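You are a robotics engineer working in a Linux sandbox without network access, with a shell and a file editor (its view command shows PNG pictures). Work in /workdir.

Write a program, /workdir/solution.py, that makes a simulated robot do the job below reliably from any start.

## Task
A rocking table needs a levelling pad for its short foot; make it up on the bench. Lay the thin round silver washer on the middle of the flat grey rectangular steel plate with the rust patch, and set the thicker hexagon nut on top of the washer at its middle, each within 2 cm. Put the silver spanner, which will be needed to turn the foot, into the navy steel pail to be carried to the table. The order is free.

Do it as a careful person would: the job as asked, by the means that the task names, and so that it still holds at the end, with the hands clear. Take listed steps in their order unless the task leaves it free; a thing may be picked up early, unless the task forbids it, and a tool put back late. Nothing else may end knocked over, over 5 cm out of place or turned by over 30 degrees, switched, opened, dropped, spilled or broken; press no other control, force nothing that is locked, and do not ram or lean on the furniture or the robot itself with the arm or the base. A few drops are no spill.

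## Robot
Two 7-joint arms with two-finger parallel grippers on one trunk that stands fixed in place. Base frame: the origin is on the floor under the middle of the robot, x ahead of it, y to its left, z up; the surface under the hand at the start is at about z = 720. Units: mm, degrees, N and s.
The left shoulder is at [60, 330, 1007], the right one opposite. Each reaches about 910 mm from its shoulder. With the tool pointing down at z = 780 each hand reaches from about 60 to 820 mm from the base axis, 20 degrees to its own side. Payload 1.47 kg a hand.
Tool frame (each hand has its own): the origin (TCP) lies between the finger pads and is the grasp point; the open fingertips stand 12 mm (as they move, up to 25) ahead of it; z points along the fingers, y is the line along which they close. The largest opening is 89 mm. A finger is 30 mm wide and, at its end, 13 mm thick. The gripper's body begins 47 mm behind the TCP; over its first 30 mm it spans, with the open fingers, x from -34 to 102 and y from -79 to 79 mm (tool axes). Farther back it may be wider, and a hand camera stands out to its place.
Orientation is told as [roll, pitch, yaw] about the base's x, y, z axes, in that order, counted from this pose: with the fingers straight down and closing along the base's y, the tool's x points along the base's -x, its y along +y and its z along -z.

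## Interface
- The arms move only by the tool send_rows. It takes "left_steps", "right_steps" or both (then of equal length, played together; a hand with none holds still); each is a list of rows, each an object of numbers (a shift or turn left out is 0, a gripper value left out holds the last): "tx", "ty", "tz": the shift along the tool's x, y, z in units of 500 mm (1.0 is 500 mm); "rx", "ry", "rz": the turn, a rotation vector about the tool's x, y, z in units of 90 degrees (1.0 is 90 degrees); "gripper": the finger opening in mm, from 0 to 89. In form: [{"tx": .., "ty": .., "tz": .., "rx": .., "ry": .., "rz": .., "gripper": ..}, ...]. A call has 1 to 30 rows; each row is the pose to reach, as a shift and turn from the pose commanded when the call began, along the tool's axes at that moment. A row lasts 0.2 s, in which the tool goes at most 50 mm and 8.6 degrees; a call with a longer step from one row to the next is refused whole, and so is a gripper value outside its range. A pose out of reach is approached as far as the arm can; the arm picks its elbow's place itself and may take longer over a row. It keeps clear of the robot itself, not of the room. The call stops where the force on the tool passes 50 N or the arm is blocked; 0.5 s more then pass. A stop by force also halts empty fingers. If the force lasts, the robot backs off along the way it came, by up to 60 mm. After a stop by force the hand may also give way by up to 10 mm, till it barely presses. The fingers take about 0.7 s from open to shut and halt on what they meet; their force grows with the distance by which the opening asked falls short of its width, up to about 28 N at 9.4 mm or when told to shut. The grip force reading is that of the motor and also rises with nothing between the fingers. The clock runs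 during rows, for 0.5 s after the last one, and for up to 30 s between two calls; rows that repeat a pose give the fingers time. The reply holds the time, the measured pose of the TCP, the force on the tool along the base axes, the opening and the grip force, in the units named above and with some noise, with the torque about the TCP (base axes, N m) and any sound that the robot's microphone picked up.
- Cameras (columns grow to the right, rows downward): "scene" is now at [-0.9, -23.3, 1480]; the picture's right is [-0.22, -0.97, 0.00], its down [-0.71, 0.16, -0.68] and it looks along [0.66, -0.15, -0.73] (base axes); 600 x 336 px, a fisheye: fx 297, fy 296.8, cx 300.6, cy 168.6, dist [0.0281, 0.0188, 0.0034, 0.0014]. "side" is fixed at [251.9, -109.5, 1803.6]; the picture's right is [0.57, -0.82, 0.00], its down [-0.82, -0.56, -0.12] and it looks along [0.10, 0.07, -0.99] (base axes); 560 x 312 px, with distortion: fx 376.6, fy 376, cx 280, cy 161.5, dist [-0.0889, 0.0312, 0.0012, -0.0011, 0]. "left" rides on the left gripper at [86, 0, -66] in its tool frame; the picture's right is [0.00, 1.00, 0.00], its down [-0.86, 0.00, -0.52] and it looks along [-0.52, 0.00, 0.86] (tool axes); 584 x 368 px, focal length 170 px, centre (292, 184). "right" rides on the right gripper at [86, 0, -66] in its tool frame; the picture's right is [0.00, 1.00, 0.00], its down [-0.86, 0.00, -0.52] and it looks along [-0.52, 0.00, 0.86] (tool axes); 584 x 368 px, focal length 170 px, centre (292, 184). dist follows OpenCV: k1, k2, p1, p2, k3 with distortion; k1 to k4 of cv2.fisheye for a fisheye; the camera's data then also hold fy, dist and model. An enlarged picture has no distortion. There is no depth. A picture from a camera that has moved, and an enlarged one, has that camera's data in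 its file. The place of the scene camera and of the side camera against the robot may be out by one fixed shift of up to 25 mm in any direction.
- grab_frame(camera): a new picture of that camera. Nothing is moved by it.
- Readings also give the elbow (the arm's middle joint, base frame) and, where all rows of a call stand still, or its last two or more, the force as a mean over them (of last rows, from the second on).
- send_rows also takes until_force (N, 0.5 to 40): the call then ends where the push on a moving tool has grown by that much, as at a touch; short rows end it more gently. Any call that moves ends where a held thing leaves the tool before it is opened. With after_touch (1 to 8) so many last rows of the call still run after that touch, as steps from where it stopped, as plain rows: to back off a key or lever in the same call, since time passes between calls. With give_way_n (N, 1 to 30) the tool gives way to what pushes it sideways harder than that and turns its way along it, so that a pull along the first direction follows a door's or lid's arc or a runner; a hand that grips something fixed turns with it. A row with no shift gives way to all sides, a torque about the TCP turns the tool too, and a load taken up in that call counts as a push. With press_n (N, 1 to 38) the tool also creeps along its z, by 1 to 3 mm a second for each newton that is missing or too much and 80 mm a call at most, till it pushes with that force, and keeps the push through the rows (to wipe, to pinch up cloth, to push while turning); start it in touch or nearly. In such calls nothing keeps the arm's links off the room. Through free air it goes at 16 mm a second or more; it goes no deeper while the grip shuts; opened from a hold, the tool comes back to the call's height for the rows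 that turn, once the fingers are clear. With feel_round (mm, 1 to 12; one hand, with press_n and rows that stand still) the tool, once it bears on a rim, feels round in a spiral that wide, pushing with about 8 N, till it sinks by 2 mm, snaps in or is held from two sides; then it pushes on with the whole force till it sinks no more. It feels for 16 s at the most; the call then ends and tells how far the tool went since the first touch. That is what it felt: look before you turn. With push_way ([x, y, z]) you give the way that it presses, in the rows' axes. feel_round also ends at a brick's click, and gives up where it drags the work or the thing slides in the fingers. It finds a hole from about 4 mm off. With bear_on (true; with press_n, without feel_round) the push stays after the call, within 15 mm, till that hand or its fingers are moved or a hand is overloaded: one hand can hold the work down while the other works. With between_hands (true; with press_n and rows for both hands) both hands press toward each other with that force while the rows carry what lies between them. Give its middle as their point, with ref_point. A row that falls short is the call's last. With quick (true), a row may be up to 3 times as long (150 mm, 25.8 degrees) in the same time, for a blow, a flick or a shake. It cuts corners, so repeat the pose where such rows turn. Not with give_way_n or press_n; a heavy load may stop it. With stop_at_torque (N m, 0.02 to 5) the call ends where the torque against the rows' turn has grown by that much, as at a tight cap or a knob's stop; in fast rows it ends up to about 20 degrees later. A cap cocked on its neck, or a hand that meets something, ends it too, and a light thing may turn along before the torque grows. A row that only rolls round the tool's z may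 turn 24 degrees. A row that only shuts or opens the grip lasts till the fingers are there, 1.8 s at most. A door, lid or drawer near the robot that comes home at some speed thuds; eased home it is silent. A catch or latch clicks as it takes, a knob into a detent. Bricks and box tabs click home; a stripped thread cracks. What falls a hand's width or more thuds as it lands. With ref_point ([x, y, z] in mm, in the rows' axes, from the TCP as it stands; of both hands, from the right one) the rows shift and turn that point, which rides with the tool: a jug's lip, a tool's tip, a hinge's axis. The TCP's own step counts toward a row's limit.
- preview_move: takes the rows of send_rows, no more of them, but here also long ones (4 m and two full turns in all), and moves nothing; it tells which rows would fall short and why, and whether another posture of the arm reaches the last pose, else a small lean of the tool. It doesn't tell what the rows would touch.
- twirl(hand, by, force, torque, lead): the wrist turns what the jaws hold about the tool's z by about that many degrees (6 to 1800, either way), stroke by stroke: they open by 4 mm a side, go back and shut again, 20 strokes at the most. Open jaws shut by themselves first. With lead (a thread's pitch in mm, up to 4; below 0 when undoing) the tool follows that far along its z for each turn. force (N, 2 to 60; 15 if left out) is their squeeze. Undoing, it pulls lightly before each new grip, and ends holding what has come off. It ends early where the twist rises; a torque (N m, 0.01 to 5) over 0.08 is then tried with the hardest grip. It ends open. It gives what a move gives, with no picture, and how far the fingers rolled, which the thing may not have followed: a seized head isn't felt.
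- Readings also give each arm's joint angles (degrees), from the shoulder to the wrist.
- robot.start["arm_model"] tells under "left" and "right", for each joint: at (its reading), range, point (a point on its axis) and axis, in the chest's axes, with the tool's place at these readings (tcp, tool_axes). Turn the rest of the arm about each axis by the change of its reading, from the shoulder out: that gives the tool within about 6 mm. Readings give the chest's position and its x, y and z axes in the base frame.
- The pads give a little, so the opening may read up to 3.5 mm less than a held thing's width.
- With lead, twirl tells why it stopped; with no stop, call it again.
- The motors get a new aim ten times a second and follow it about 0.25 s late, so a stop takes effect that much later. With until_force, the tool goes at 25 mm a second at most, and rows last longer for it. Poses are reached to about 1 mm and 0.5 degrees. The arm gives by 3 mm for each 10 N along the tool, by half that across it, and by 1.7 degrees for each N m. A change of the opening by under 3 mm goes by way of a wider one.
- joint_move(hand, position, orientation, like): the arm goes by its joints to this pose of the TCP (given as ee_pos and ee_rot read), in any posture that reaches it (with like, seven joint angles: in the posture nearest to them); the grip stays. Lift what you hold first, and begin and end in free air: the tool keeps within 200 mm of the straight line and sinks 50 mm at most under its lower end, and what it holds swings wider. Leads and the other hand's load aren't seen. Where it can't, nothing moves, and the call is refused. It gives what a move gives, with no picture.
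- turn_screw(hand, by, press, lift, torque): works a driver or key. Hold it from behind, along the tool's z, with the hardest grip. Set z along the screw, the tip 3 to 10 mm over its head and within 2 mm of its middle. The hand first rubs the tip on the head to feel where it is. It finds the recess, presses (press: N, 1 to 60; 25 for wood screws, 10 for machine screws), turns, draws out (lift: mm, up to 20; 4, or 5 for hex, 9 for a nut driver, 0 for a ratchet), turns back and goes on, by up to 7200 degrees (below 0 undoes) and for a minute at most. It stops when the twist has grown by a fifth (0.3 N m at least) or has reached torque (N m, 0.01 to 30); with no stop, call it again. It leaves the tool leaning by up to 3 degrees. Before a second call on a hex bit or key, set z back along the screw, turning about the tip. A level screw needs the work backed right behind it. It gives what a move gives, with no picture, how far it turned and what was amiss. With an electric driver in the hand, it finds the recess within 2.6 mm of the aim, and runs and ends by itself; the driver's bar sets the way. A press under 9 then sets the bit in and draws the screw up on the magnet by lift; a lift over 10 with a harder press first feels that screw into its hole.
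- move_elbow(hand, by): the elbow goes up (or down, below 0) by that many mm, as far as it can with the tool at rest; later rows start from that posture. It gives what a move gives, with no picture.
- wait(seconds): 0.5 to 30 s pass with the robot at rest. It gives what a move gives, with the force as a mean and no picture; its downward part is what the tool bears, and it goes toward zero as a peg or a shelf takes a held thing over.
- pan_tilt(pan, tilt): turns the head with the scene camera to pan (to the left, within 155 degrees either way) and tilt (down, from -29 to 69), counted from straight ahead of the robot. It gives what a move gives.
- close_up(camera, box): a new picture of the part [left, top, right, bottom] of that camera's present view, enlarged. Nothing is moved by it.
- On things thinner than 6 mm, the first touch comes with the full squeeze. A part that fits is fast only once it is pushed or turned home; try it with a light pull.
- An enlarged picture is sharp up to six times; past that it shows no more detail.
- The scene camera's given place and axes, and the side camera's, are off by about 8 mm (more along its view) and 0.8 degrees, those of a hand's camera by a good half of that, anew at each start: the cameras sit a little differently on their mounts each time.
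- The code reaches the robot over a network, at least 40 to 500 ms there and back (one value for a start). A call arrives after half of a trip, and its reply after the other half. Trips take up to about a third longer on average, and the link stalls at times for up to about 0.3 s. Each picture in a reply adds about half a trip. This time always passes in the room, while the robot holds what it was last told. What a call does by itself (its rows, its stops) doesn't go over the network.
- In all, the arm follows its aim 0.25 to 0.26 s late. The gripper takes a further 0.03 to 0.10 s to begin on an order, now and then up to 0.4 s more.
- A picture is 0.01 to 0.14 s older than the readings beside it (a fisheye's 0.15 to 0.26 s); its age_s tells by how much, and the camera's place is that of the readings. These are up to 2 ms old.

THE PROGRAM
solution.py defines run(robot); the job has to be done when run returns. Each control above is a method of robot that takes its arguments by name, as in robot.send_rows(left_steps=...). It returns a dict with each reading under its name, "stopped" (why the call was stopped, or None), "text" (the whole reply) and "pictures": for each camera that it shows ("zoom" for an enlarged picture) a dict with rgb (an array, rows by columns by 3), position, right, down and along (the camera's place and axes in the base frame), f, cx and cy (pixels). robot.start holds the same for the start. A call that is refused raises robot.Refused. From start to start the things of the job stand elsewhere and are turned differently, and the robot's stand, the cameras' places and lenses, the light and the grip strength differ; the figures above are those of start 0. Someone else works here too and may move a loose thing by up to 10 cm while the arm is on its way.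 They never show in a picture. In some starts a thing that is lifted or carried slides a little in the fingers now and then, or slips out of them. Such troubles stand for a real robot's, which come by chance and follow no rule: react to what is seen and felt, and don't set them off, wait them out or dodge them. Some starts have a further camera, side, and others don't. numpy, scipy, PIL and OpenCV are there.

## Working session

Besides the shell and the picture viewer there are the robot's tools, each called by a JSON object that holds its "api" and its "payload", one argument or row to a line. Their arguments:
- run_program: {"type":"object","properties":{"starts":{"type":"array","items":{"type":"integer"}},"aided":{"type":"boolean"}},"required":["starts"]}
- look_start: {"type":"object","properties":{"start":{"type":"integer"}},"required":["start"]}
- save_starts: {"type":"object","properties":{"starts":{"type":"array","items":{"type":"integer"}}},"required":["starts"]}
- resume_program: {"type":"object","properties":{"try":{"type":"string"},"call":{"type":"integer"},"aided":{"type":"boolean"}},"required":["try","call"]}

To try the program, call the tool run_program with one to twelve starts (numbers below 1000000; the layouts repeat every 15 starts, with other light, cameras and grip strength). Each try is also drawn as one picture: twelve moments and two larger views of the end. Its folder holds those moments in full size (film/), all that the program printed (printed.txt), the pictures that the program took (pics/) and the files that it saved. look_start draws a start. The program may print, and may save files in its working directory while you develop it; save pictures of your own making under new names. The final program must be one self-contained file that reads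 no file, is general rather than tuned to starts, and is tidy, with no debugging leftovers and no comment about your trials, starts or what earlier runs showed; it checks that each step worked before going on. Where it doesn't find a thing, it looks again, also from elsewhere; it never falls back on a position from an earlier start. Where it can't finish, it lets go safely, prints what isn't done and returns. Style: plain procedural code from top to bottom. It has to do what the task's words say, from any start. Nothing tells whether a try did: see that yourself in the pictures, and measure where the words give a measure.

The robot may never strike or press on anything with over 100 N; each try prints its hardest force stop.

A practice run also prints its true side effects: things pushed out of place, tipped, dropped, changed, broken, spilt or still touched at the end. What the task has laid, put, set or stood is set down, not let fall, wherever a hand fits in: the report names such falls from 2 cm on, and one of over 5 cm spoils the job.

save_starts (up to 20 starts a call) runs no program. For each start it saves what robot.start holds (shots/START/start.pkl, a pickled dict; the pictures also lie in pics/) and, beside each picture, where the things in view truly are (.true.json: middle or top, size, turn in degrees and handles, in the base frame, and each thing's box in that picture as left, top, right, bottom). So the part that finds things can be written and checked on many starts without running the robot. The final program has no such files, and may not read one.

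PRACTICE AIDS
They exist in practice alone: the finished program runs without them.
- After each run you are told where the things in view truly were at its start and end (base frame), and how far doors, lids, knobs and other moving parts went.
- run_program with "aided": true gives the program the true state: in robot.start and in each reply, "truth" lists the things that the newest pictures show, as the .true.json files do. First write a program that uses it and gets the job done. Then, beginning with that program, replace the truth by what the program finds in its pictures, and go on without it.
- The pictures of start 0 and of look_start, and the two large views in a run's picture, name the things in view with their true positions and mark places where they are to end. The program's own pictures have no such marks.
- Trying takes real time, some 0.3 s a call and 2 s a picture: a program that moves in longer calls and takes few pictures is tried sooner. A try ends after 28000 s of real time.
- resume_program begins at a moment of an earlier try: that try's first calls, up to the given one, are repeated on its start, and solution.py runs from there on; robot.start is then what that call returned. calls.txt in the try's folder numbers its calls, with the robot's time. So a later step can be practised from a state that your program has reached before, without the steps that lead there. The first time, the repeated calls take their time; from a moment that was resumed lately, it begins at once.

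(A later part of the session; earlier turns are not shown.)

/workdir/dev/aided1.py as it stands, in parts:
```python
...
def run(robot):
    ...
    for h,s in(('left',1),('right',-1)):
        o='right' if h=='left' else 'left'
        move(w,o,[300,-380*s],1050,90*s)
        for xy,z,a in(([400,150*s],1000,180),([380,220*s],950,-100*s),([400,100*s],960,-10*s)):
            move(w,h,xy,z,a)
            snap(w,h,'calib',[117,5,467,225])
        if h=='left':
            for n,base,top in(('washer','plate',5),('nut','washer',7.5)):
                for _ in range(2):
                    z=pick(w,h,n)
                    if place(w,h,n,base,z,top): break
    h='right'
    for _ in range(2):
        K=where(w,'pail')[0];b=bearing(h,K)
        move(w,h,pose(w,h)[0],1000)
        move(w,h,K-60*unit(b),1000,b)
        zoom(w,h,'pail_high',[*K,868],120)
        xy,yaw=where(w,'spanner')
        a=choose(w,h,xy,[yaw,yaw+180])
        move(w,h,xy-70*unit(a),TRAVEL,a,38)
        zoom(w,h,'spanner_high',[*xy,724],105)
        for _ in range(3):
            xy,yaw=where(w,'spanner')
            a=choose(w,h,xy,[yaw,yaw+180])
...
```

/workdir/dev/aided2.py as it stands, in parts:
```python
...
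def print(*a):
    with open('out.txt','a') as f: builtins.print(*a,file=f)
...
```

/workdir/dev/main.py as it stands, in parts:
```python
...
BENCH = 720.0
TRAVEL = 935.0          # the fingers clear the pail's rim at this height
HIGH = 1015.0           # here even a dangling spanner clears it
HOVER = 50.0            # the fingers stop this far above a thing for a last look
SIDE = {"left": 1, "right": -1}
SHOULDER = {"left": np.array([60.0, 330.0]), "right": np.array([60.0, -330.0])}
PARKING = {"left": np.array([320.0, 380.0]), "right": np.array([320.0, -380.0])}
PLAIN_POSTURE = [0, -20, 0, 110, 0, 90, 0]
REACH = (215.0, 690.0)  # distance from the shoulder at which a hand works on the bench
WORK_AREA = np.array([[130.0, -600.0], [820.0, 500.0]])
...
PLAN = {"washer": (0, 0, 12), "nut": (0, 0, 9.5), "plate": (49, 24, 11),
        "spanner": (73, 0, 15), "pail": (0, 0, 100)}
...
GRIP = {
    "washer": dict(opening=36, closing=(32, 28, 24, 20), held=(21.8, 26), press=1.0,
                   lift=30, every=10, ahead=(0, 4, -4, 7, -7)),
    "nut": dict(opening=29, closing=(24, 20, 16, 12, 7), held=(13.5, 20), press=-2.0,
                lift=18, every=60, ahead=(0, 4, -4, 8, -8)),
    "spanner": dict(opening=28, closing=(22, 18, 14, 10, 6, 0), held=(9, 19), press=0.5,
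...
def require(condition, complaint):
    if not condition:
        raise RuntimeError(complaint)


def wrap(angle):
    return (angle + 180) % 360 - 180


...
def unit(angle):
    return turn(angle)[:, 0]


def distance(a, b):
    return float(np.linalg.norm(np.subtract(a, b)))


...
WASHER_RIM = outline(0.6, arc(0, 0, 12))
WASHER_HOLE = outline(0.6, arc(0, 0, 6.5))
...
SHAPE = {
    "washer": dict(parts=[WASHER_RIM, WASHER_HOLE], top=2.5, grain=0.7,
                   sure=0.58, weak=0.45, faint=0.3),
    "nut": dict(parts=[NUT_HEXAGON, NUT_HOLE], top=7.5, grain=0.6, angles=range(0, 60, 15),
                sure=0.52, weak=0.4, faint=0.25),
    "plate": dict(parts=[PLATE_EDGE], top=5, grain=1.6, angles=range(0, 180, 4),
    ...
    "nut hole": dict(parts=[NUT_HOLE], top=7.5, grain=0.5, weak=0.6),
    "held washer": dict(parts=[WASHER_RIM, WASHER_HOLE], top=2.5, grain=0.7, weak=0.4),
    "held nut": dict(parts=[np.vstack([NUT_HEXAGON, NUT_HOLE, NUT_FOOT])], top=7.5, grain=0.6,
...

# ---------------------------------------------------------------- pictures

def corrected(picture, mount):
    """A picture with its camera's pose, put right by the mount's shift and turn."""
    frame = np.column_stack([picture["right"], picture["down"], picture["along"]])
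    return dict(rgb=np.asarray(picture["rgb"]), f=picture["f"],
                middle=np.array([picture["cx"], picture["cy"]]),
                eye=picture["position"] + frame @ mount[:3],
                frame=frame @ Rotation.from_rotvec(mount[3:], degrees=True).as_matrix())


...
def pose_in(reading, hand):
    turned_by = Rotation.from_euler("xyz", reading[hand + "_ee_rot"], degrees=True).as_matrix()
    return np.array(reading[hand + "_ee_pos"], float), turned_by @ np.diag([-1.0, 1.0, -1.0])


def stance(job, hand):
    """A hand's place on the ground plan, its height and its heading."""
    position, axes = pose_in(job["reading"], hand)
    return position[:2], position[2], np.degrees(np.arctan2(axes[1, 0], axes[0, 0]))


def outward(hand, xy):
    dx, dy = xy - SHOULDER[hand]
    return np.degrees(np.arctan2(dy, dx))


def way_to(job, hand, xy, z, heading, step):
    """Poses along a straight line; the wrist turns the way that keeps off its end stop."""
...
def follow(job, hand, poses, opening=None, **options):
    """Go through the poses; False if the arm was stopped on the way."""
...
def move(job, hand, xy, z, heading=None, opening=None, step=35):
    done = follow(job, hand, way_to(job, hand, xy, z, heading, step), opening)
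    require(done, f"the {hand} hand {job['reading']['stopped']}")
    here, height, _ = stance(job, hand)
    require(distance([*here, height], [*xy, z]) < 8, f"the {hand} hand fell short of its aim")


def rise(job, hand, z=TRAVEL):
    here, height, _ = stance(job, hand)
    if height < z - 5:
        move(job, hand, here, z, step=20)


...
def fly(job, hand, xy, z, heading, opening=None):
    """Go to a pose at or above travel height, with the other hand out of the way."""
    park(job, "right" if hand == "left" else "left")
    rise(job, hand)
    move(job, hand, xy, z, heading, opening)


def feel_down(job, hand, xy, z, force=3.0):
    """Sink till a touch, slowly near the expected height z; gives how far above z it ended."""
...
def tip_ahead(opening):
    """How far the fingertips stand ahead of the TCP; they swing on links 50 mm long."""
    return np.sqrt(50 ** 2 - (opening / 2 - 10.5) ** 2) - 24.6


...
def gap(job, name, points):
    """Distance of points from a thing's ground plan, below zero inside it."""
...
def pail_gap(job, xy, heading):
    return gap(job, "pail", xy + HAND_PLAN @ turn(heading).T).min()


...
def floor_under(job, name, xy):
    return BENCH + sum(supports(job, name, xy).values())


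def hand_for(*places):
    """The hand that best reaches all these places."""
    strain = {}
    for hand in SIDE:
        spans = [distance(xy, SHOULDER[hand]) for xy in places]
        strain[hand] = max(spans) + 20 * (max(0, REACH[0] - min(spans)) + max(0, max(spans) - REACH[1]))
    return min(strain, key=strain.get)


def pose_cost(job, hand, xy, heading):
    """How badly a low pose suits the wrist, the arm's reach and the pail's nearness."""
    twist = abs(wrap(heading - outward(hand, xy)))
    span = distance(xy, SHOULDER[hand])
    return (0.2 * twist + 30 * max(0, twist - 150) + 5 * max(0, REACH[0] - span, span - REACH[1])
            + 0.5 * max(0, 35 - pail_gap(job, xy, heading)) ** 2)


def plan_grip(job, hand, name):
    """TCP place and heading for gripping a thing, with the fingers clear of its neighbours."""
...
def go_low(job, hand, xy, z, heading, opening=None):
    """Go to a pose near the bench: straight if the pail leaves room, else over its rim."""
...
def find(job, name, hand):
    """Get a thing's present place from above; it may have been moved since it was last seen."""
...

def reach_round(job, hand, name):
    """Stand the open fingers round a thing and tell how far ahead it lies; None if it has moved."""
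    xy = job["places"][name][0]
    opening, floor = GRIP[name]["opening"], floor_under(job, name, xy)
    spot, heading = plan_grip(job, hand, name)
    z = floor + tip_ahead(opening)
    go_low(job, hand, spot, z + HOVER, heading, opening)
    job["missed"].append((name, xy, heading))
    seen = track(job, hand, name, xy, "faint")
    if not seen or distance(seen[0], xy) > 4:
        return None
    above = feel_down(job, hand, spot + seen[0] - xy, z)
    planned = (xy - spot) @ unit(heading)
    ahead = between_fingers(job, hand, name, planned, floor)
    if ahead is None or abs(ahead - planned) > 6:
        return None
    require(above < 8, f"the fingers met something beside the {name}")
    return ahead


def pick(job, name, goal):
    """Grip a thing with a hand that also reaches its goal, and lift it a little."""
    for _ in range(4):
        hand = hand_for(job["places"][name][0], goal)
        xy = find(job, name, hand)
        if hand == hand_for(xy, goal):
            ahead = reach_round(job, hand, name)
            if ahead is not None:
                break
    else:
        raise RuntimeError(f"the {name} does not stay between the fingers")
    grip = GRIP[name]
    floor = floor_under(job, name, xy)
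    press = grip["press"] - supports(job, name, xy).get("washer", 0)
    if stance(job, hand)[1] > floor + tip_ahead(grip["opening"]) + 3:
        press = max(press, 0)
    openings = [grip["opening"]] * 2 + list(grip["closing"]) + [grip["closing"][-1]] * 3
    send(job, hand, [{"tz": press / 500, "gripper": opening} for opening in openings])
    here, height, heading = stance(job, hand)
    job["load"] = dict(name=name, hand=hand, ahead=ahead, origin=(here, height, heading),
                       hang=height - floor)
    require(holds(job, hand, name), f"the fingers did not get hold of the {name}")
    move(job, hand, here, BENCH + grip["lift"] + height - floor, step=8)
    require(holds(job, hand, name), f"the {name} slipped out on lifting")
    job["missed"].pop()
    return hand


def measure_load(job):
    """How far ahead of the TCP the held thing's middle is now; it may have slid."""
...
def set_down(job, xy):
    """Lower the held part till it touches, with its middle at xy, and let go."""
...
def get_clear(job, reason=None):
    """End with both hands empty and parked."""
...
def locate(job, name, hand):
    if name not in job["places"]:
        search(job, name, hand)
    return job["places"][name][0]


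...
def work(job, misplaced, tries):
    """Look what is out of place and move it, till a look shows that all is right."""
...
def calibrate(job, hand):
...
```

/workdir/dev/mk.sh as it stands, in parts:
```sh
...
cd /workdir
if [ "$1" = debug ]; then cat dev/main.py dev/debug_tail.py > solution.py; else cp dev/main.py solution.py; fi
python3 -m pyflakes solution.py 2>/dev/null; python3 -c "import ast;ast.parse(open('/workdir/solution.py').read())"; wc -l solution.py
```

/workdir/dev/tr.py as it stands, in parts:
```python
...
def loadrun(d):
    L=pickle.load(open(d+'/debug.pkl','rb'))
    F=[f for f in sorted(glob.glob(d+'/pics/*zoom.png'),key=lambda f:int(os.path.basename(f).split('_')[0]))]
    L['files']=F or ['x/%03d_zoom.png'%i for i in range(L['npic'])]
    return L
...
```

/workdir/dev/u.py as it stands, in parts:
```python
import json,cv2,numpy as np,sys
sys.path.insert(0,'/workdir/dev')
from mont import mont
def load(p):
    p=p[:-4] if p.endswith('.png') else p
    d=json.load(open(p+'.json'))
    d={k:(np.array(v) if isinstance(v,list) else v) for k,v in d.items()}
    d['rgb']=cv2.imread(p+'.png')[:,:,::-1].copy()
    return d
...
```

```bash
cd /workdir; python3 - <<'E'
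s=open('dev/main.py').read()
def rep(a,b,n=1):
    global s
    assert s.count(a)==n,(s.count(a),a)
    s=s.replace(a,b)
rep('''"held washer": dict(parts=[WASHER_RIM, WASHER_HOLE], top=2.5, grain=0.7, weak=0.4),''','''"held washer": dict(parts=[WASHER_RIM, WASHER_HOLE], top=2.5, grain=0.7, weak=0.25),''')
rep('''    done = follow(job, hand, way_to(job, hand, xy, z, heading, step), opening)
    require(done, f"the {hand} hand {job['reading']['stopped']}")
    here, height, _ = stance(job, hand)
    require(distance([*here, height], [*xy, z]) < 8, f"the {hand} hand fell short of its aim")
''','''    for _ in range(2):
        done = follow(job, hand, way_to(job, hand, xy, z, heading, step), opening)
        require(done, f"the {hand} hand {job['reading']['stopped']}")
        here, height, _ = stance(job, hand)
        if distance([*here, height], [*xy, z]) < 7:
            return
    raise RuntimeError(f"the {hand} hand fell short of its aim")
''')
open('dev/main.py','w').write(s)
E
cat > dev/q8.py <<'E'
# jumps of loose things while not held, from the logged truth
import sys,glob;sys.path.insert(0,'dev')
from tr import *
import main as S
R={'washer':'washer','nut':'nut','spanner':'spanner','steel hanger plate':'plate','navy steel pail':'pail'}
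for d in sorted(sum([glob.glob(a) for a in sys.argv[1:]],[])):
    if not os.path.exists(d+'/debug.pkl'): continue
    L=loadrun(d);last={};now=0;touched=set()
    for i,c in enumerate(L['calls']):
        now=c.get('time',now)
        for t in c.get('truth') or []:
            n=R.get(t['name'])
            if not n: continue
            p=np.array(t['centre'][:2])
            if t['centre'][2]>730 and n!='pail': touched.add(n)
            if n in last and n not in touched and np.linalg.norm(p-last[n][0])>15:
                job=dict(places=last)
                pts=np.array([p+S.unit(t['yaw'])*k for k in (np.linspace(-73,73,21) if n=='spanner' else [0])])
                g={o:round(float(S.gap(job,o,pts).min()-S.PLAN[n][2])) for o in last if o!=n}
                h='left' if 'left_steps' in c['opts'] else 'right'
                print(d[5:],n,last[n][0],'->',p,'d',round(np.linalg.norm(p-last[n][0])),'turn',S.wrap(t['yaw']-last[n][1]),'t',now,g,c['stack'][2:4])
            last[n]=(p,t['yaw'])
E
python3 dev/q8.py 'runs/0*' 2>&1 | cut -c1-220
```

```text
011_start14 washer [324. 125.] -> [326.  49.] d 76 turn -14.0 t 180.5 {'plate': 93, 'nut': 34, 'spanner': 232, 'pail': 163} ['feel_down', 'reach_round']
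011_start5 spanner [ 355. -145.] -> [ 360. -125.] d 21 turn 2.0 t 57.8 {'washer': 287, 'plate': 146, 'nut': 158, 'pail': 86} ['move', 'go_low']
011_start5 spanner [ 360. -125.] -> [368. -90.] d 36 turn 3.0 t 57.8 {'washer': 254, 'plate': 116, 'nut': 126, 'pail': 73} ['look', 'track']
011_start6 pail [ 602. -133.] -> [768. -88.] d 172 turn -6.0 t 116.3 {'washer': 390, 'plate': 253, 'nut': 368, 'spanner': -12} ['move', 'fly']
013_start1 spanner [ 385. -204.] -> [ 449. -229.] d 69 turn -2.0 t 96.0 {'washer': 312, 'plate': 206, 'nut': 147, 'pail': 99} ['feel_down', 'reach_round']
013_start6 washer [356. 198.] -> [422. 235.] d 76 turn -10.0 t 145.9 {'plate': 60, 'nut': 212, 'spanner': 380, 'pail': 298} ['feel_down', 'reach_round']
014_start23 washer [397. 240.] -> [454. 241.] d 57 turn -8.0 t 125.4 {'plate': 133, 'nut': 226, 'spanner': 432, 'pail': 354} ['feel_down', 'reach_round']
014_start25 washer [425. 214.] -> [460. 175.] d 52 turn -4.0 t 190.5 {'plate': 64, 'nut': 50, 'spanner': 398, 'pail': 330} ['feel_down', 'reach_round']
014_start26 nut [225.   6.] -> [294. -44.] d 85 turn 1.0 t 148.9 {'washer': 142, 'plate': 115, 'spanner': 171, 'pail': 116} ['feel_down', 'reach_round']
014_start28 spanner [325. -40.] -> [320. -59.] d 20 turn -1.0 t 61.4 {'washer': 218, 'plate': 147, 'nut': 46, 'pail': 177} ['move', 'go_low']
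014_start28 spanner [320. -59.] -> [311. -97.] d 39 turn -1.0 t 61.4 {'washer': 256, 'plate': 182, 'nut': 78, 'pail': 179} ['look', 'track']
014_start29 spanner [ 291. -168.] -> [ 347. -235.] d 87 turn 0.0 t 73.2 {'washer': 285, 'plate': 223, 'nut': 209, 'pail': 67} ['feel_down', 'reach_round']
014_start30 spanner [ 302. -127.] -> [ 313. -214.] d 88 turn 8.0 t 71.1 {'washer': 372, 'plate': 138, 'nut': 205, 'pail': 122} ['feel_down', 'reach_round']
014_start31 nut [339. -17.] -> [395. -83.] d 87 turn 12.0 t 241.0 {'washer': 201, 'plate': 154, 'spanner': 204, 'pail': 174} ['feel_down', 'reach_round']
015_start6 washer [356. 198.] -> [294. 189.] d 63 turn 19.0 t 85.1 {'plate': 55, 'nut': 136, 'spanner': 357, 'pail': 334} ['feel_down', 'reach_round']
016_start32 spanner [ 328. -261.] -> [ 323. -310.] d 49 turn -13.0 t 78.2 {'washer': 501, 'plate': 394, 'nut': 337, 'pail': 139} ['feel_down', 'reach_round']
016_start33 spanner [268. -28.] -> [303. -22.] d 36 turn -6.0 t 170.5 {'washer': 312, 'plate': 159, 'nut': 137, 'pail': 31} ['move', 'go_low']
016_start33 spanner [303. -22.] -> [318. -20.] d 15 turn -3.0 t 170.5 {'washer': 302, 'plate': 144, 'nut': 126, 'pail': 21} ['look', 'track']
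016_start34 washer [439. 170.] -> [496. 180.] d 58 turn 9.0 t 178.2 {'plate': 58, 'nut': 172, 'spanner': 313, 'pail': 234} ['look', 'track']
016_start34 washer [496. 180.] -> [533. 187.] d 38 turn 0.0 t 180.9 {'plate': 51, 'nut': 207, 'spanner': 309, 'pail': 238} ['move', 'rise']
017_start0 nut [278.  15.] -> [272.  67.] d 52 turn -3.0 t 145.8 {'washer': 106, 'plate': 55, 'spanner': 172, 'pail': 318} ['feel_down', 'reach_round']
017_start6 washer [356. 198.] -> [301. 120.] d 95 turn -3.0 t 94.9 {'plate': 37, 'nut': 67, 'spanner': 289, 'pail': 281} ['feel_down', 'reach_round']
018_start13 washer [326. 254.] -> [274. 180.] d 90 turn 16.0 t 121.0 {'plate': 96, 'nut': 87, 'spanner': 126, 'pail': 408} ['feel_down', 'reach_round']
018_start14 plate [468.  63.] -> [545.  21.] d 88 turn -3.0 t 97.8 {'washer': 110, 'nut': 255, 'spanner': 285, 'pail': 60} ['stack', 'put_in_place']
018_start14 pail [ 521. -148.] -> [ 551. -168.] d 36 turn -17.0 t 165.3 {'washer': 76, 'plate': 27, 'nut': 93, 'spanner': 98} ['move', 'carry_over']
018_start2 plate [479. 123.] -> [470.  68.] d 56 turn -1.0 t 108.1 {'washer': 71, 'nut': 82, 'spanner': 324, 'pail': 43} ['stack', 'put_in_place']
018_start9 washer [376. 130.] -> [405.  46.] d 89 turn -5.0 t 118.3 {'plate': 63, 'nut': 40, 'spanner': 41, 'pail': 210} ['feel_down', 'reach_round']
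020_start14 washer [324. 125.] -> [254. 149.] d 74 turn 4.0 t 78.9 {'plate': 175, 'nut': 82, 'spanner': 241, 'pail': 287} ['feel_down', 'reach_round']
020_start3 washer [370. 352.] -> [318. 308.] d 68 turn -5.0 t 91.9 {'plate': 108, 'nut': 107, 'spanner': 277, 'pail': 384} ['feel_down', 'reach_round']
020_start5 washer [412. 233.] -> [471. 306.] d 94 turn 7.0 t 87.5 {'plate': 165, 'nut': 230, 'spanner': 394, 'pail': 368} ['feel_down', 'reach_round']
```

```bash
cd /workdir; cat > dev/lay.py <<'E'
import json,glob,numpy as np
R={'washer':'washer','nut':'nut','spanner':'spanner','steel hanger plate':'plate','navy steel pail':'pail'}
def layouts():
    out=[]
    for k in range(15):
        d={}
        for f in glob.glob(f'/workdir/shots/{k}/**/*.true.json',recursive=True):
            for o in json.load(open(f))['things']:
                if o['name'] in R: d[R[o['name']]]=(np.array(o['centre'][:2]),o['yaw'])
        out.append(d)
    return out
E
cat > dev/q9.py <<'E'
import sys;sys.path.insert(0,'dev')
import numpy as np, main as S
from lay import layouts
rng=np.random.default_rng(0)
for name in('spanner','nut','washer'):
    tot=[];
    for k,L in enumerate(layouts()):
        bad=n=0;reach=0;tight=0;room=0
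        while n<(200 if name=='spanner' else 40):
            p=L[name][0]+S.unit(rng.uniform(0,360))*rng.uniform(50,100);a=L[name][1]+rng.uniform(-20,20)
            if p[0]<215: continue
            job=dict(places=dict(L),missed=[])
            pts=np.array([p+S.unit(a)*q for q in (np.linspace(-73,73,21) if name=='spanner' else [0])])
            if min(S.gap(job,o,pts).min()-S.PLAN[name][2] for o in L if o!=name)<15: continue
            job['places'][name]=(p,a);n+=1
            if name!='spanner': del job['places']['spanner']
            hand=S.hand_for(p,L['pail' if name=='spanner' else 'plate'][0])
            spot,h=S.plan_grip(job,hand,name)
            g=S.pail_gap(job,spot,h)
            bad+=g<=3;tight+=3<g<12
            reach+=S.distance(spot,S.SHOULDER[hand])<195
        tot.append((bad/n,tight/n,reach/n))
    print(name,np.round(np.mean(tot,0),3),np.round([t[0] for t in tot],2))
E
python3 dev/q9.py; grep -n "HAND_PLAN\|PLAN = " dev/*.py | head
```

```text
spanner [0.028 0.02  0.018] [0.   0.   0.16 0.01 0.06 0.   0.   0.   0.   0.   0.   0.05 0.04 0.
 0.09]
nut [0.007 0.007 0.   ] [0.  0.  0.1 0.  0.  0.  0.  0.  0.  0.  0.  0.  0.  0.  0. ]
washer [0. 0. 0.] [0. 0. 0. 0. 0. 0. 0. 0. 0. 0. 0. 0. 0. 0. 0.]
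dev/main.py:25:PLAN = {"washer": (0, 0, 12), "nut": (0, 0, 9.5), "plate": (49, 24, 11),
dev/main.py:29:HAND_PLAN = np.array([(x, y) for x in (-36, 0, 36) for y in (-50, -25, 0, 25, 50)]
dev/main.py:424:    return gap(job, "pail", xy + HAND_PLAN @ turn(heading).T).min()
dev/main_v1.py:22:PLAN = {"washer": (0, 0, 12), "nut": (0, 0, 9.5), "plate": (49, 24, 11),
dev/main_v1.py:26:HAND_PLAN = np.array([(x, y) for x in (-36, 0, 36) for y in (-50, -25, 0, 25, 50)]
dev/main_v1.py:404:    return gap(job, "pail", xy + HAND_PLAN @ turn(heading).T).min()
dev/main_v2.py:25:PLAN = {"washer": (0, 0, 12), "nut": (0, 0, 9.5), "plate": (49, 24, 11),
dev/main_v2.py:29:HAND_PLAN = np.array([(x, y) for x in (-36, 0, 36) for y in (-50, -25, 0, 25, 50)]
dev/main_v2.py:419:    return gap(job, "pail", xy + HAND_PLAN @ turn(heading).T).min()
```

```bash
cd /workdir; cat dev/main.py > solution.py; cat >> solution.py <<'E'

def run(robot):
    job = dict(robot=robot, reading=robot.start, places={}, load=None, missed=[], mounts={hand: np.zeros(6) for hand in SIDE})
    hand = "right"
    for bearing in (0, 25):
        for twist in (0, 90, -90, 180):
            out = []
            for r in (215, 195, 175, 155, 135):
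                xy = SHOULDER[hand] + r * unit(bearing)
                try:
                    fly(job, hand, xy, TRAVEL, bearing + twist, 28)
                    move(job, hand, xy, 770, bearing + twist, step=25)
                    p, a = pose_in(job["reading"], hand)
                    out.append(f"{r}: ok J4 {job['reading']['right_joint angles'][3]:.0f} tilt {np.degrees(np.arccos(-a[2,2])):.0f}")
                except (RuntimeError, robot.Refused) as e:
                    out.append(f"{r}: {str(e)[15:60]} at {np.round(stance(job, hand)[0])} {stance(job, hand)[1]:.0f}"); get_clear(job); break
            print(bearing, twist, out)
    get_clear(job)
E
```

```text
(no output)
```

{"api": "run_program", "payload": {
  "starts": [0],
  "aided": true
}}

```text
start 0: the program ran to its end; ended at 186 s after 87 calls; force stops 0; side effects: none; picture: runs/021_start0/film.png
truly, at the start (base frame, mm): washer middle [351.0, 204.0, 721.0], turned 10.0 degrees; steel hanger plate middle [388.0, 15.0, 722.0], turned -35.0 degrees; nut middle [278.0, 15.0, 724.0], turned 176.0 degrees; spanner middle [302.0, -127.0, 724.0], turned 8.0 degrees; navy steel pail middle [620.0, -181.0, 795.0], turned -7.0 degrees
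truly, at the end (base frame, mm): washer middle [351.0, 204.0, 721.0], turned 10.0 degrees; steel hanger plate middle [388.0, 15.0, 722.0], turned -35.0 degrees; nut middle [278.0, 15.0, 724.0], turned 176.0 degrees; spanner middle [302.0, -127.0, 724.0], turned 8.0 degrees; navy steel pail middle [620.0, -181.0, 795.0], turned -7.0 degrees
0 0 ['215: ok J4 180 tilt 0', '195: ok J4 178 tilt 0', '175: fell short of its aim at [ 233. -330.] 804']
0 90 ['215: ok J4 172 tilt 0', '195: ok J4 177 tilt 0', '175: fell short of its aim at [ 234. -329.] 805']
0 -90 ['215: ok J4 179 tilt 0', '195: ok J4 178 tilt 0', '175: fell short of its aim at [ 235. -329.] 805']
0 180 ['215: ok J4 179 tilt 0', '195: fell short of its aim at [ 254. -330.] 816']
25 0 ['215: ok J4 180 tilt 0', '195: ok J4 178 tilt 0', '175: fell short of its aim at [ 218. -257.] 805']
25 90 ['215: ok J4 173 tilt 0', '195: ok J4 177 tilt 0', '175: fell short of its aim at [ 218. -256.] 806']
25 -90 ['215: ok J4 179 tilt 0', '195: ok J4 178 tilt 0', '175: fell short of its aim at [ 218. -256.] 805']
25 180 ['215: ok J4 179 tilt 0', '195: fell short of its aim at [ 237. -248.] 818']
```

```bash
cd /workdir; cat dev/main.py > solution.py; cat >> solution.py <<'E'

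def run(robot):
    job = dict(robot=robot, reading=robot.start, places={}, load=None, missed=[], mounts={hand: np.zeros(6) for hand in SIDE})
    hand = "left"
    for bearing in (-72,):
        for twist in (0, 90, -90, 180):
            for z in (1015, 935, 775):
                out = []
                for r in (640, 670, 700, 730, 760):
                    xy = SHOULDER[hand] + r * unit(bearing)
                    try:
                        if r == 640: fly(job, hand, xy, TRAVEL, bearing + twist, 28)
                        move(job, hand, xy, z, bearing + twist, step=25)
                        out.append(f"{r}: ok")
                    except (RuntimeError, robot.Refused) as e:
                        out.append(f"{r}: {str(e)[14:60]} at {distance(stance(job, hand)[0], SHOULDER[hand]):.0f} {stance(job, hand)[1]:.0f}"); break
                print(bearing, twist, z, out[-2:])
    get_clear(job)
E
```

```text
(no output)
```

{"api": "run_program", "payload": {
  "starts": [0],
  "aided": true
}}

```text
start 0: the program ran to its end; ended at 42 s after 36 calls; force stops 0; side effects: none; picture: runs/022_start0/film.png
truly, at the start (base frame, mm): washer middle [351.0, 204.0, 721.0], turned 10.0 degrees; steel hanger plate middle [388.0, 15.0, 722.0], turned -35.0 degrees; nut middle [278.0, 15.0, 724.0], turned 176.0 degrees; spanner middle [302.0, -127.0, 724.0], turned 8.0 degrees; navy steel pail middle [620.0, -181.0, 795.0], turned -7.0 degrees
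truly, at the end (base frame, mm): washer middle [351.0, 204.0, 721.0], turned 10.0 degrees; steel hanger plate middle [388.0, 15.0, 722.0], turned -35.0 degrees; nut middle [278.0, 15.0, 724.0], turned 176.0 degrees; spanner middle [302.0, -127.0, 724.0], turned 8.0 degrees; navy steel pail middle [620.0, -181.0, 795.0], turned -7.0 degrees
-72 0 1015 ['640: fell short of its aim at 639 935']
-72 0 935 ['640: ok', '670: fell short of its aim at 640 935']
-72 0 775 ['640: ok', '670: fell short of its aim at 659 775']
-72 90 1015 ['640: fell short of its aim at 660 816']
-72 90 935 ['640: fell short of its aim at 660 816']
-72 90 775 ['640: fell short of its aim at 660 816']
-72 -90 1015 ['640: fell short of its aim at 660 816']
-72 -90 935 ['640: fell short of its aim at 660 816']
-72 -90 775 ['640: fell short of its aim at 660 816']
-72 180 1015 ['640: fell short of its aim at 660 816']
-72 180 935 ['640: fell short of its aim at 660 816']
-72 180 775 ['640: fell short of its aim at 660 816']
While getting clear: the left hand fell short of its aim.
While getting clear: the left hand fell short of its aim.
While getting clear: it found no way there; nothing moved.
```

```bash
cd /workdir; cat dev/main.py > solution.py; cat >> solution.py <<'E'

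def run(robot):
    job = dict(robot=robot, reading=robot.start, places={}, load=None, missed=[], mounts={hand: np.zeros(6) for hand in SIDE})
    for hand in SIDE:
      bearing = -12 * SIDE[hand]
      for twist in (0, 90, 135, 165, -90, -135, -165):
            out = []
            for r in (240, 228, 218, 210, 203, 196, 190):
                xy = SHOULDER[hand] + r * unit(bearing)
                try:
                    if r == 240: fly(job, hand, xy, TRAVEL, bearing + twist, 28)
                    else: move(job, hand, xy, 800, bearing + twist, step=25)
                    follow(job, hand, way_to(job, hand, xy, 750, bearing + twist, 12))
                    here, z, h = stance(job, hand)
                    if distance([*here, z], [*xy, 750]) > 3.5:
                        out.append(f"{r}: short at {distance(here, SHOULDER[hand]):.0f} {z:.0f}"); break
                    out.append(f"{r}: ok")
                except (RuntimeError, robot.Refused) as e:
                    out.append(f"{r}: {str(e)[14:60]} at {distance(stance(job, hand)[0], SHOULDER[hand]):.0f} {stance(job, hand)[1]:.0f}"); break
            print(hand, twist, out[-2:])
    get_clear(job)
E
python3 - <<'E'
import sys,pickle,json;sys.path.insert(0,'/workdir/dev')
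import numpy as np,cv2,main as S
ims=[]
for k in (0,7,11):
    st=pickle.load(open(f'/workdir/shots/{k}/start.pkl','rb'))
    p=st['pictures']['scene']
    X,Y=np.meshgrid(np.arange(900,0,-2.),np.arange(700,-700,-2.),indexing='ij')
    P=np.dstack([X,Y,np.full_like(X,720)])-p['position']
    loc=P@np.column_stack([p['right'],p['down'],p['along']])
    K=np.array([[p['f'],0,p['cx']],[0,p['fy'],p['cy']],[0,0,1.]])
    uv=cv2.fisheye.projectPoints(loc.reshape(1,-1,3),np.zeros(3),np.zeros(3),K,np.array(p['dist'],float))[0].reshape(*X.shape,2).astype(np.float32)
    im=cv2.remap(np.asarray(p['rgb']),uv,None,cv2.INTER_LINEAR)
    im=(255*(im/255.)**0.6).astype(np.uint8)
    for x in range(100,900,100): cv2.line(im,(0,(900-x)//2),(15,(900-x)//2),(255,255,0)); cv2.putText(im,str(x),(17,(900-x)//2+4),0,0.35,(255,255,0))
    for s in (1,-1): cv2.circle(im,((700-330*s)//2,(900-60)//2),105,(255,0,0))
    ims.append(im)
cv2.imwrite('/workdir/view/a.png',np.vstack(ims)[...,::-1])
E
```

```text
(no output)
```

{"api": "run_program", "payload": {
  "starts": [0],
  "aided": true
}}

```text
start 0: the program ran to its end; ended at 119 s after 77 calls; force stops 0; side effects: none; picture: runs/023_start0/film.png
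truly, at the start (base frame, mm): washer middle [351.0, 204.0, 721.0], turned 10.0 degrees; steel hanger plate middle [388.0, 15.0, 722.0], turned -35.0 degrees; nut middle [278.0, 15.0, 724.0], turned 176.0 degrees; spanner middle [302.0, -127.0, 724.0], turned 8.0 degrees; navy steel pail middle [620.0, -181.0, 795.0], turned -7.0 degrees
truly, at the end (base frame, mm): washer middle [351.0, 204.0, 721.0], turned 10.0 degrees; steel hanger plate middle [388.0, 15.0, 722.0], turned -35.0 degrees; nut middle [278.0, 15.0, 724.0], turned 176.0 degrees; spanner middle [302.0, -127.0, 724.0], turned 8.0 degrees; navy steel pail middle [620.0, -181.0, 795.0], turned -7.0 degrees; chrome heat shield middle [625.0, 185.0, 728.0], turned -76.0 degrees; exhaust paint lid middle [625.0, 55.0, 722.0], turned -90.0 degrees
left 0 ['196: ok', '190: ok']
left 90 ['196: ok', '190: ok']
left 135 ['196: ok', '190: fell short of its aim at 196 751']
left 165 ['240: fell short of its aim at 196 751']
left -90 ['240: fell short of its aim at 196 751']
left -135 ['240: fell short of its aim at 196 751']
left -165 ['240: fell short of its aim at 196 751']
right 0 ['240: fell short of its aim at 265 1014']
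right 90 ['240: fell short of its aim at 265 1014']
right 135 ['240: fell short of its aim at 265 1014']
right 165 ['240: fell short of its aim at 265 1014']
right -90 ['240: fell short of its aim at 265 1014']
right -135 ['240: fell short of its aim at 265 1014']
right -165 ['240: fell short of its aim at 265 1014']
While getting clear: the left hand fell short of its aim.
While getting clear: the left hand fell short of its aim.
While getting clear: the left hand fell short of its aim.
```

View /workdir/view/a.png

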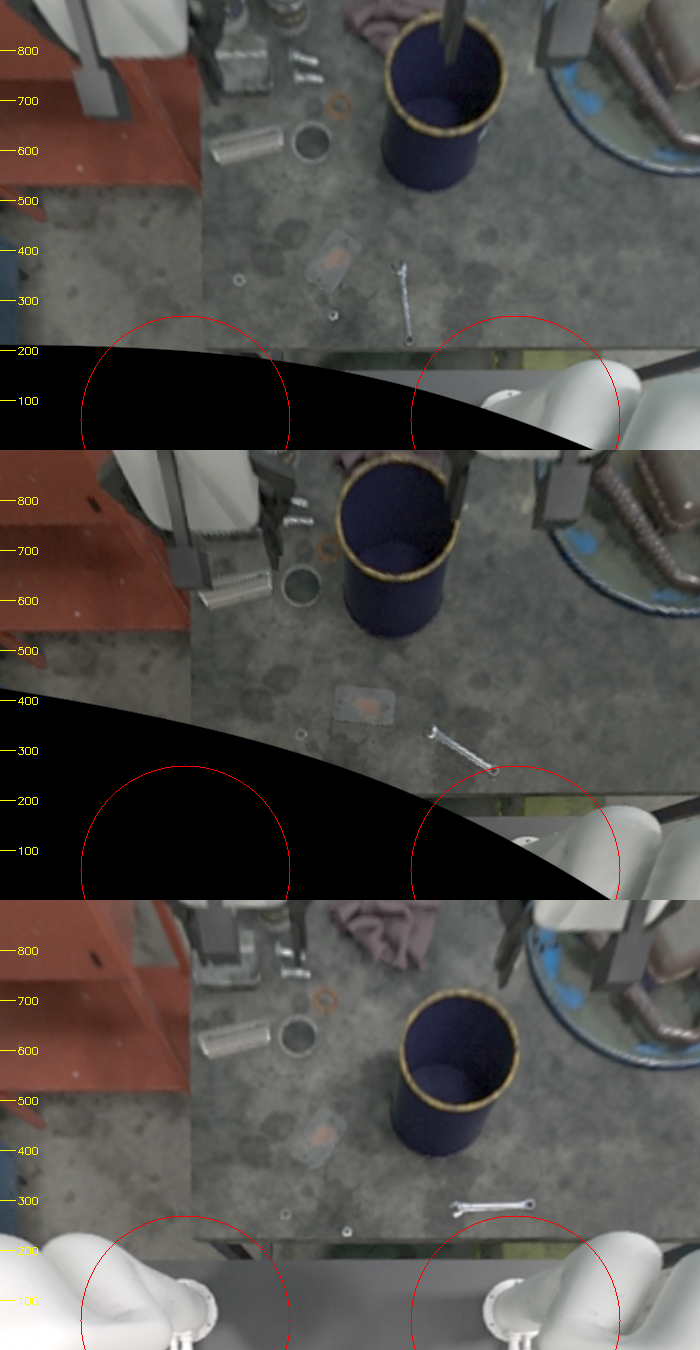

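```bash
cd /workdir; python3 - <<'E'
s=open('dev/main.py').read()
def rep(a,b,n=1):
    global s
    assert s.count(a)==n,(s.count(a),a)
    s=s.replace(a,b)
rep("REACH = (215.0, 690.0)","REACH = (210.0, 690.0)")
rep('''def distance(a, b):''','''def bearing(start, end):
    dx, dy = np.subtract(end, start)
    return np.degrees(np.arctan2(dy, dx))


def distance(a, b):''')
rep('''    dx, dy = xy - SHOULDER[hand]
    return np.degrees(np.arctan2(dy, dx))
''','''    return bearing(SHOULDER[hand], xy)
''')
rep('''    strain = {}
    for hand in SIDE:
        spans = [distance(xy, SHOULDER[hand]) for xy in places]
        strain[hand] = max(spans) + 20 * (max(0, REACH[0] - min(spans)) + max(0, max(spans) - REACH[1]))
    return min(strain, key=strain.get)
''','''    return min(SIDE, key=lambda hand: max(distance(xy, SHOULDER[hand]) for xy in places))
''')
rep('''def reach_round(job, hand, name):
    """Stand the open fingers round a thing and tell how far ahead it lies; None if it has moved."""
    xy = job["places"][name][0]
    opening, floor = GRIP[name]["opening"], floor_under(job, name, xy)
    spot, heading = plan_grip(job, hand, name)
''','''def slide_away(job, hand, name, hub, nearest):
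    """Slide a thing away from a hub under the fingertips, which stay `nearest` or more from it."""
    xy, angle = job["places"][name]
    axis = xy + np.outer(np.linspace(-1, 1, 15), PLAN[name][0] * unit(angle))
    point = min(axis, key=lambda at: distance(at, xy) + 20 * max(0, nearest - 10 - distance(at, hub)))
    away = unit(bearing(hub, point))
    start = hub + max(distance(point, hub), nearest) * away
    end = start + 50 * away
    heading = min(bearing(hub, point) + np.arange(0, 360, 10),
                  key=lambda way: pose_cost(job, hand, start, way) + pose_cost(job, hand, end, way))
    z = floor_under(job, name, xy) + SHAPE[name]["top"] + tip_ahead(4)
    go_low(job, hand, start, z + HOVER, heading, 4)
    require(abs(feel_down(job, hand, start, z)) < 7, f"the fingertips did not meet the {name}")
    follow(job, hand, way_to(job, hand, end, stance(job, hand)[1], heading, 4), press_n=7)
    job["places"][name] = (xy + end - start, angle)


def reach_round(job, hand, name, spot, heading):
    """Stand the open fingers round a thing and tell how far ahead it lies; None if it has moved."""
    xy = job["places"][name][0]
    opening, floor = GRIP[name]["opening"], floor_under(job, name, xy)
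''')
rep('''def pick(job, name, goal):
    """Grip a thing with a hand that also reaches its goal, and lift it a little."""
    for _ in range(4):
        hand = hand_for(job["places"][name][0], goal)
        xy = find(job, name, hand)
        if hand == hand_for(xy, goal):
            ahead = reach_round(job, hand, name)
            if ahead is not None:
                break
    else:
        raise RuntimeError(f"the {name} does not stay between the fingers")
    grip = GRIP[name]
    floor = floor_under(job, name, xy)
''','''def approach(job, name, goal):
    """Get the fingers of a hand that also reaches the goal round a thing, making room if need be."""
    for _ in range(5):
        hand = hand_for(job["places"][name][0], goal)
        if hand != hand_for(find(job, name, hand), goal):
            continue
        spot, heading = plan_grip(job, hand, name)
        if pail_gap(job, spot, heading) < 10:
            slide_away(job, hand, name, job["places"]["pail"][0], 144)
        elif distance(spot, SHOULDER[hand]) < REACH[0]:
            slide_away(job, hand, name, SHOULDER[hand], 202)
        else:
            ahead = reach_round(job, hand, name, spot, heading)
            if ahead is not None:
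                return hand, ahead
    raise RuntimeError(f"the fingers do not get round the {name}")


def pick(job, name, goal):
    """Grip a thing and lift it a little; gives the hand that holds it."""
    hand, ahead = approach(job, name, goal)
    grip, xy = GRIP[name], job["places"][name][0]
    floor = floor_under(job, name, xy)
''')
rep('''    for hand in SIDE:
        if stance(job, hand)[1] > TRAVEL - 10:
            job["reading"] = job["robot"].joint_move(
                hand=hand, position=[*PARKING[hand], HIGH], orientation=[0, 0, 180], like=PLAIN_POSTURE)
''','''    for hand in SIDE:
        here, height, _ = stance(job, hand)
        if height < TRAVEL - 10 and distance(here, SHOULDER[hand]) < REACH[0] + 15:
            move(job, hand, here + 30 * unit(outward(hand, here)), height + 15, step=10)
            rise(job, hand)
        if stance(job, hand)[1] > TRAVEL - 10:
            job["reading"] = job["robot"].joint_move(
                hand=hand, position=[*PARKING[hand], HIGH], orientation=[0, 0, 180], like=PLAIN_POSTURE)
''')
open('dev/main.py','w').write(s)
E
cat > dev/scen_near.py <<'E'


from_lay = [(351,204),(399,180),(401,227),(370,352),(435,169),(412,233),(356,198),(334,109),(397,240),(376,130),(425,214),(264,133),(348,286),(326,254),(324,125)]
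def _shove(job, hand, name, hub, want):
    """press on the thing and slide it toward the hub till its middle is `want` from it"""
    xy = find(job, name, hand)
    away = unit(bearing(hub, xy)); d = distance(xy, hub)
    start = xy + 12 * away; end = start - (d - want) * away
    heading = min(bearing(hub, xy) + np.arange(0, 360, 10), key=lambda way: pose_cost(job, hand, start, way) + pose_cost(job, hand, end, way))
    z = BENCH + SHAPE[name]["top"] + tip_ahead(4)
    go_low(job, hand, start, z + HOVER, heading, 4)
    feel_down(job, hand, start, z)
    follow(job, hand, way_to(job, hand, end, stance(job, hand)[1], heading, 4), press_n=7)
    here, h, _ = stance(job, hand)
    move(job, hand, here + 10 * away, h + 30, step=10)
    job["places"][name] = (xy + end - start, 0)
    xy = find(job, name, hand)
    print("shoved", name, "to", xy.round(), "angle", round(job["places"][name][1]), "from hub", round(distance(xy, hub)), "wanted", want, "t", job["reading"]["time"])
def _lay(job, name, xy, angle):
    hand = pick(job, name, xy)
    spot = xy - measure_load(job) * unit(angle)
    go_low(job, hand, spot, stance(job, hand)[1], angle)
    set_down(job, xy)
    return hand
def run(robot):
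    job = dict(robot=robot, reading=robot.start, places={}, load=None, missed=[], mounts={hand: np.zeros(6) for hand in SIDE})
    calibrate(job, "left"); calibrate(job, "right")
    T = {t["name"]: t for t in robot.start["truth"]}
    k = int(np.argmin([distance(T["washer"]["centre"][:2], l) for l in from_lay]))
    pail = locate(job, "pail", "right")
    kind, name, b, twist, want = {
        0: ("pail", "spanner", 180, 90, 132), 1: ("pail", "spanner", 200, -90, 135), 2: ("pail", "spanner", -130, 90, 132),
        4: ("pail", "spanner", -150, -70, 150), 14: ("pail", "spanner", 170, 105, 145), 5: ("pail", "nut", 130, 0, 130),
        6: ("sh", "spanner", 10, 90, 192), 7: ("sh", "spanner", 20, -90, 190), 11: ("sh", "spanner", 20, 90, 192),
        12: ("sh", "washer", -20, 0, 190), 13: ("sh", "nut", -25, 0, 192), 8: ("sh", "spanner", 25, 50, 215)}[k]
    for attempt in range(3):
        try:
            locate(job, name, "right" if name == "spanner" else "left")
            hub = pail if kind == "pail" else SHOULDER["right" if name == "spanner" else "left"]
            hand = _lay(job, name, hub + (190 if kind == "pail" else 245) * unit(b), b + twist)
            _shove(job, hand, name, hub, want)
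            break
        except RuntimeError as e:
            get_clear(job, f"setup {e}")
    get_clear(job)
    print("stowed", work(job, spanner_to_stow, 8) if name == "spanner" else work(job, part_to_stack, 12))
    get_clear(job)
E
cat dev/main.py dev/scen_near.py dev/debug_tail.py > solution.py
```

```text
(no output)
```

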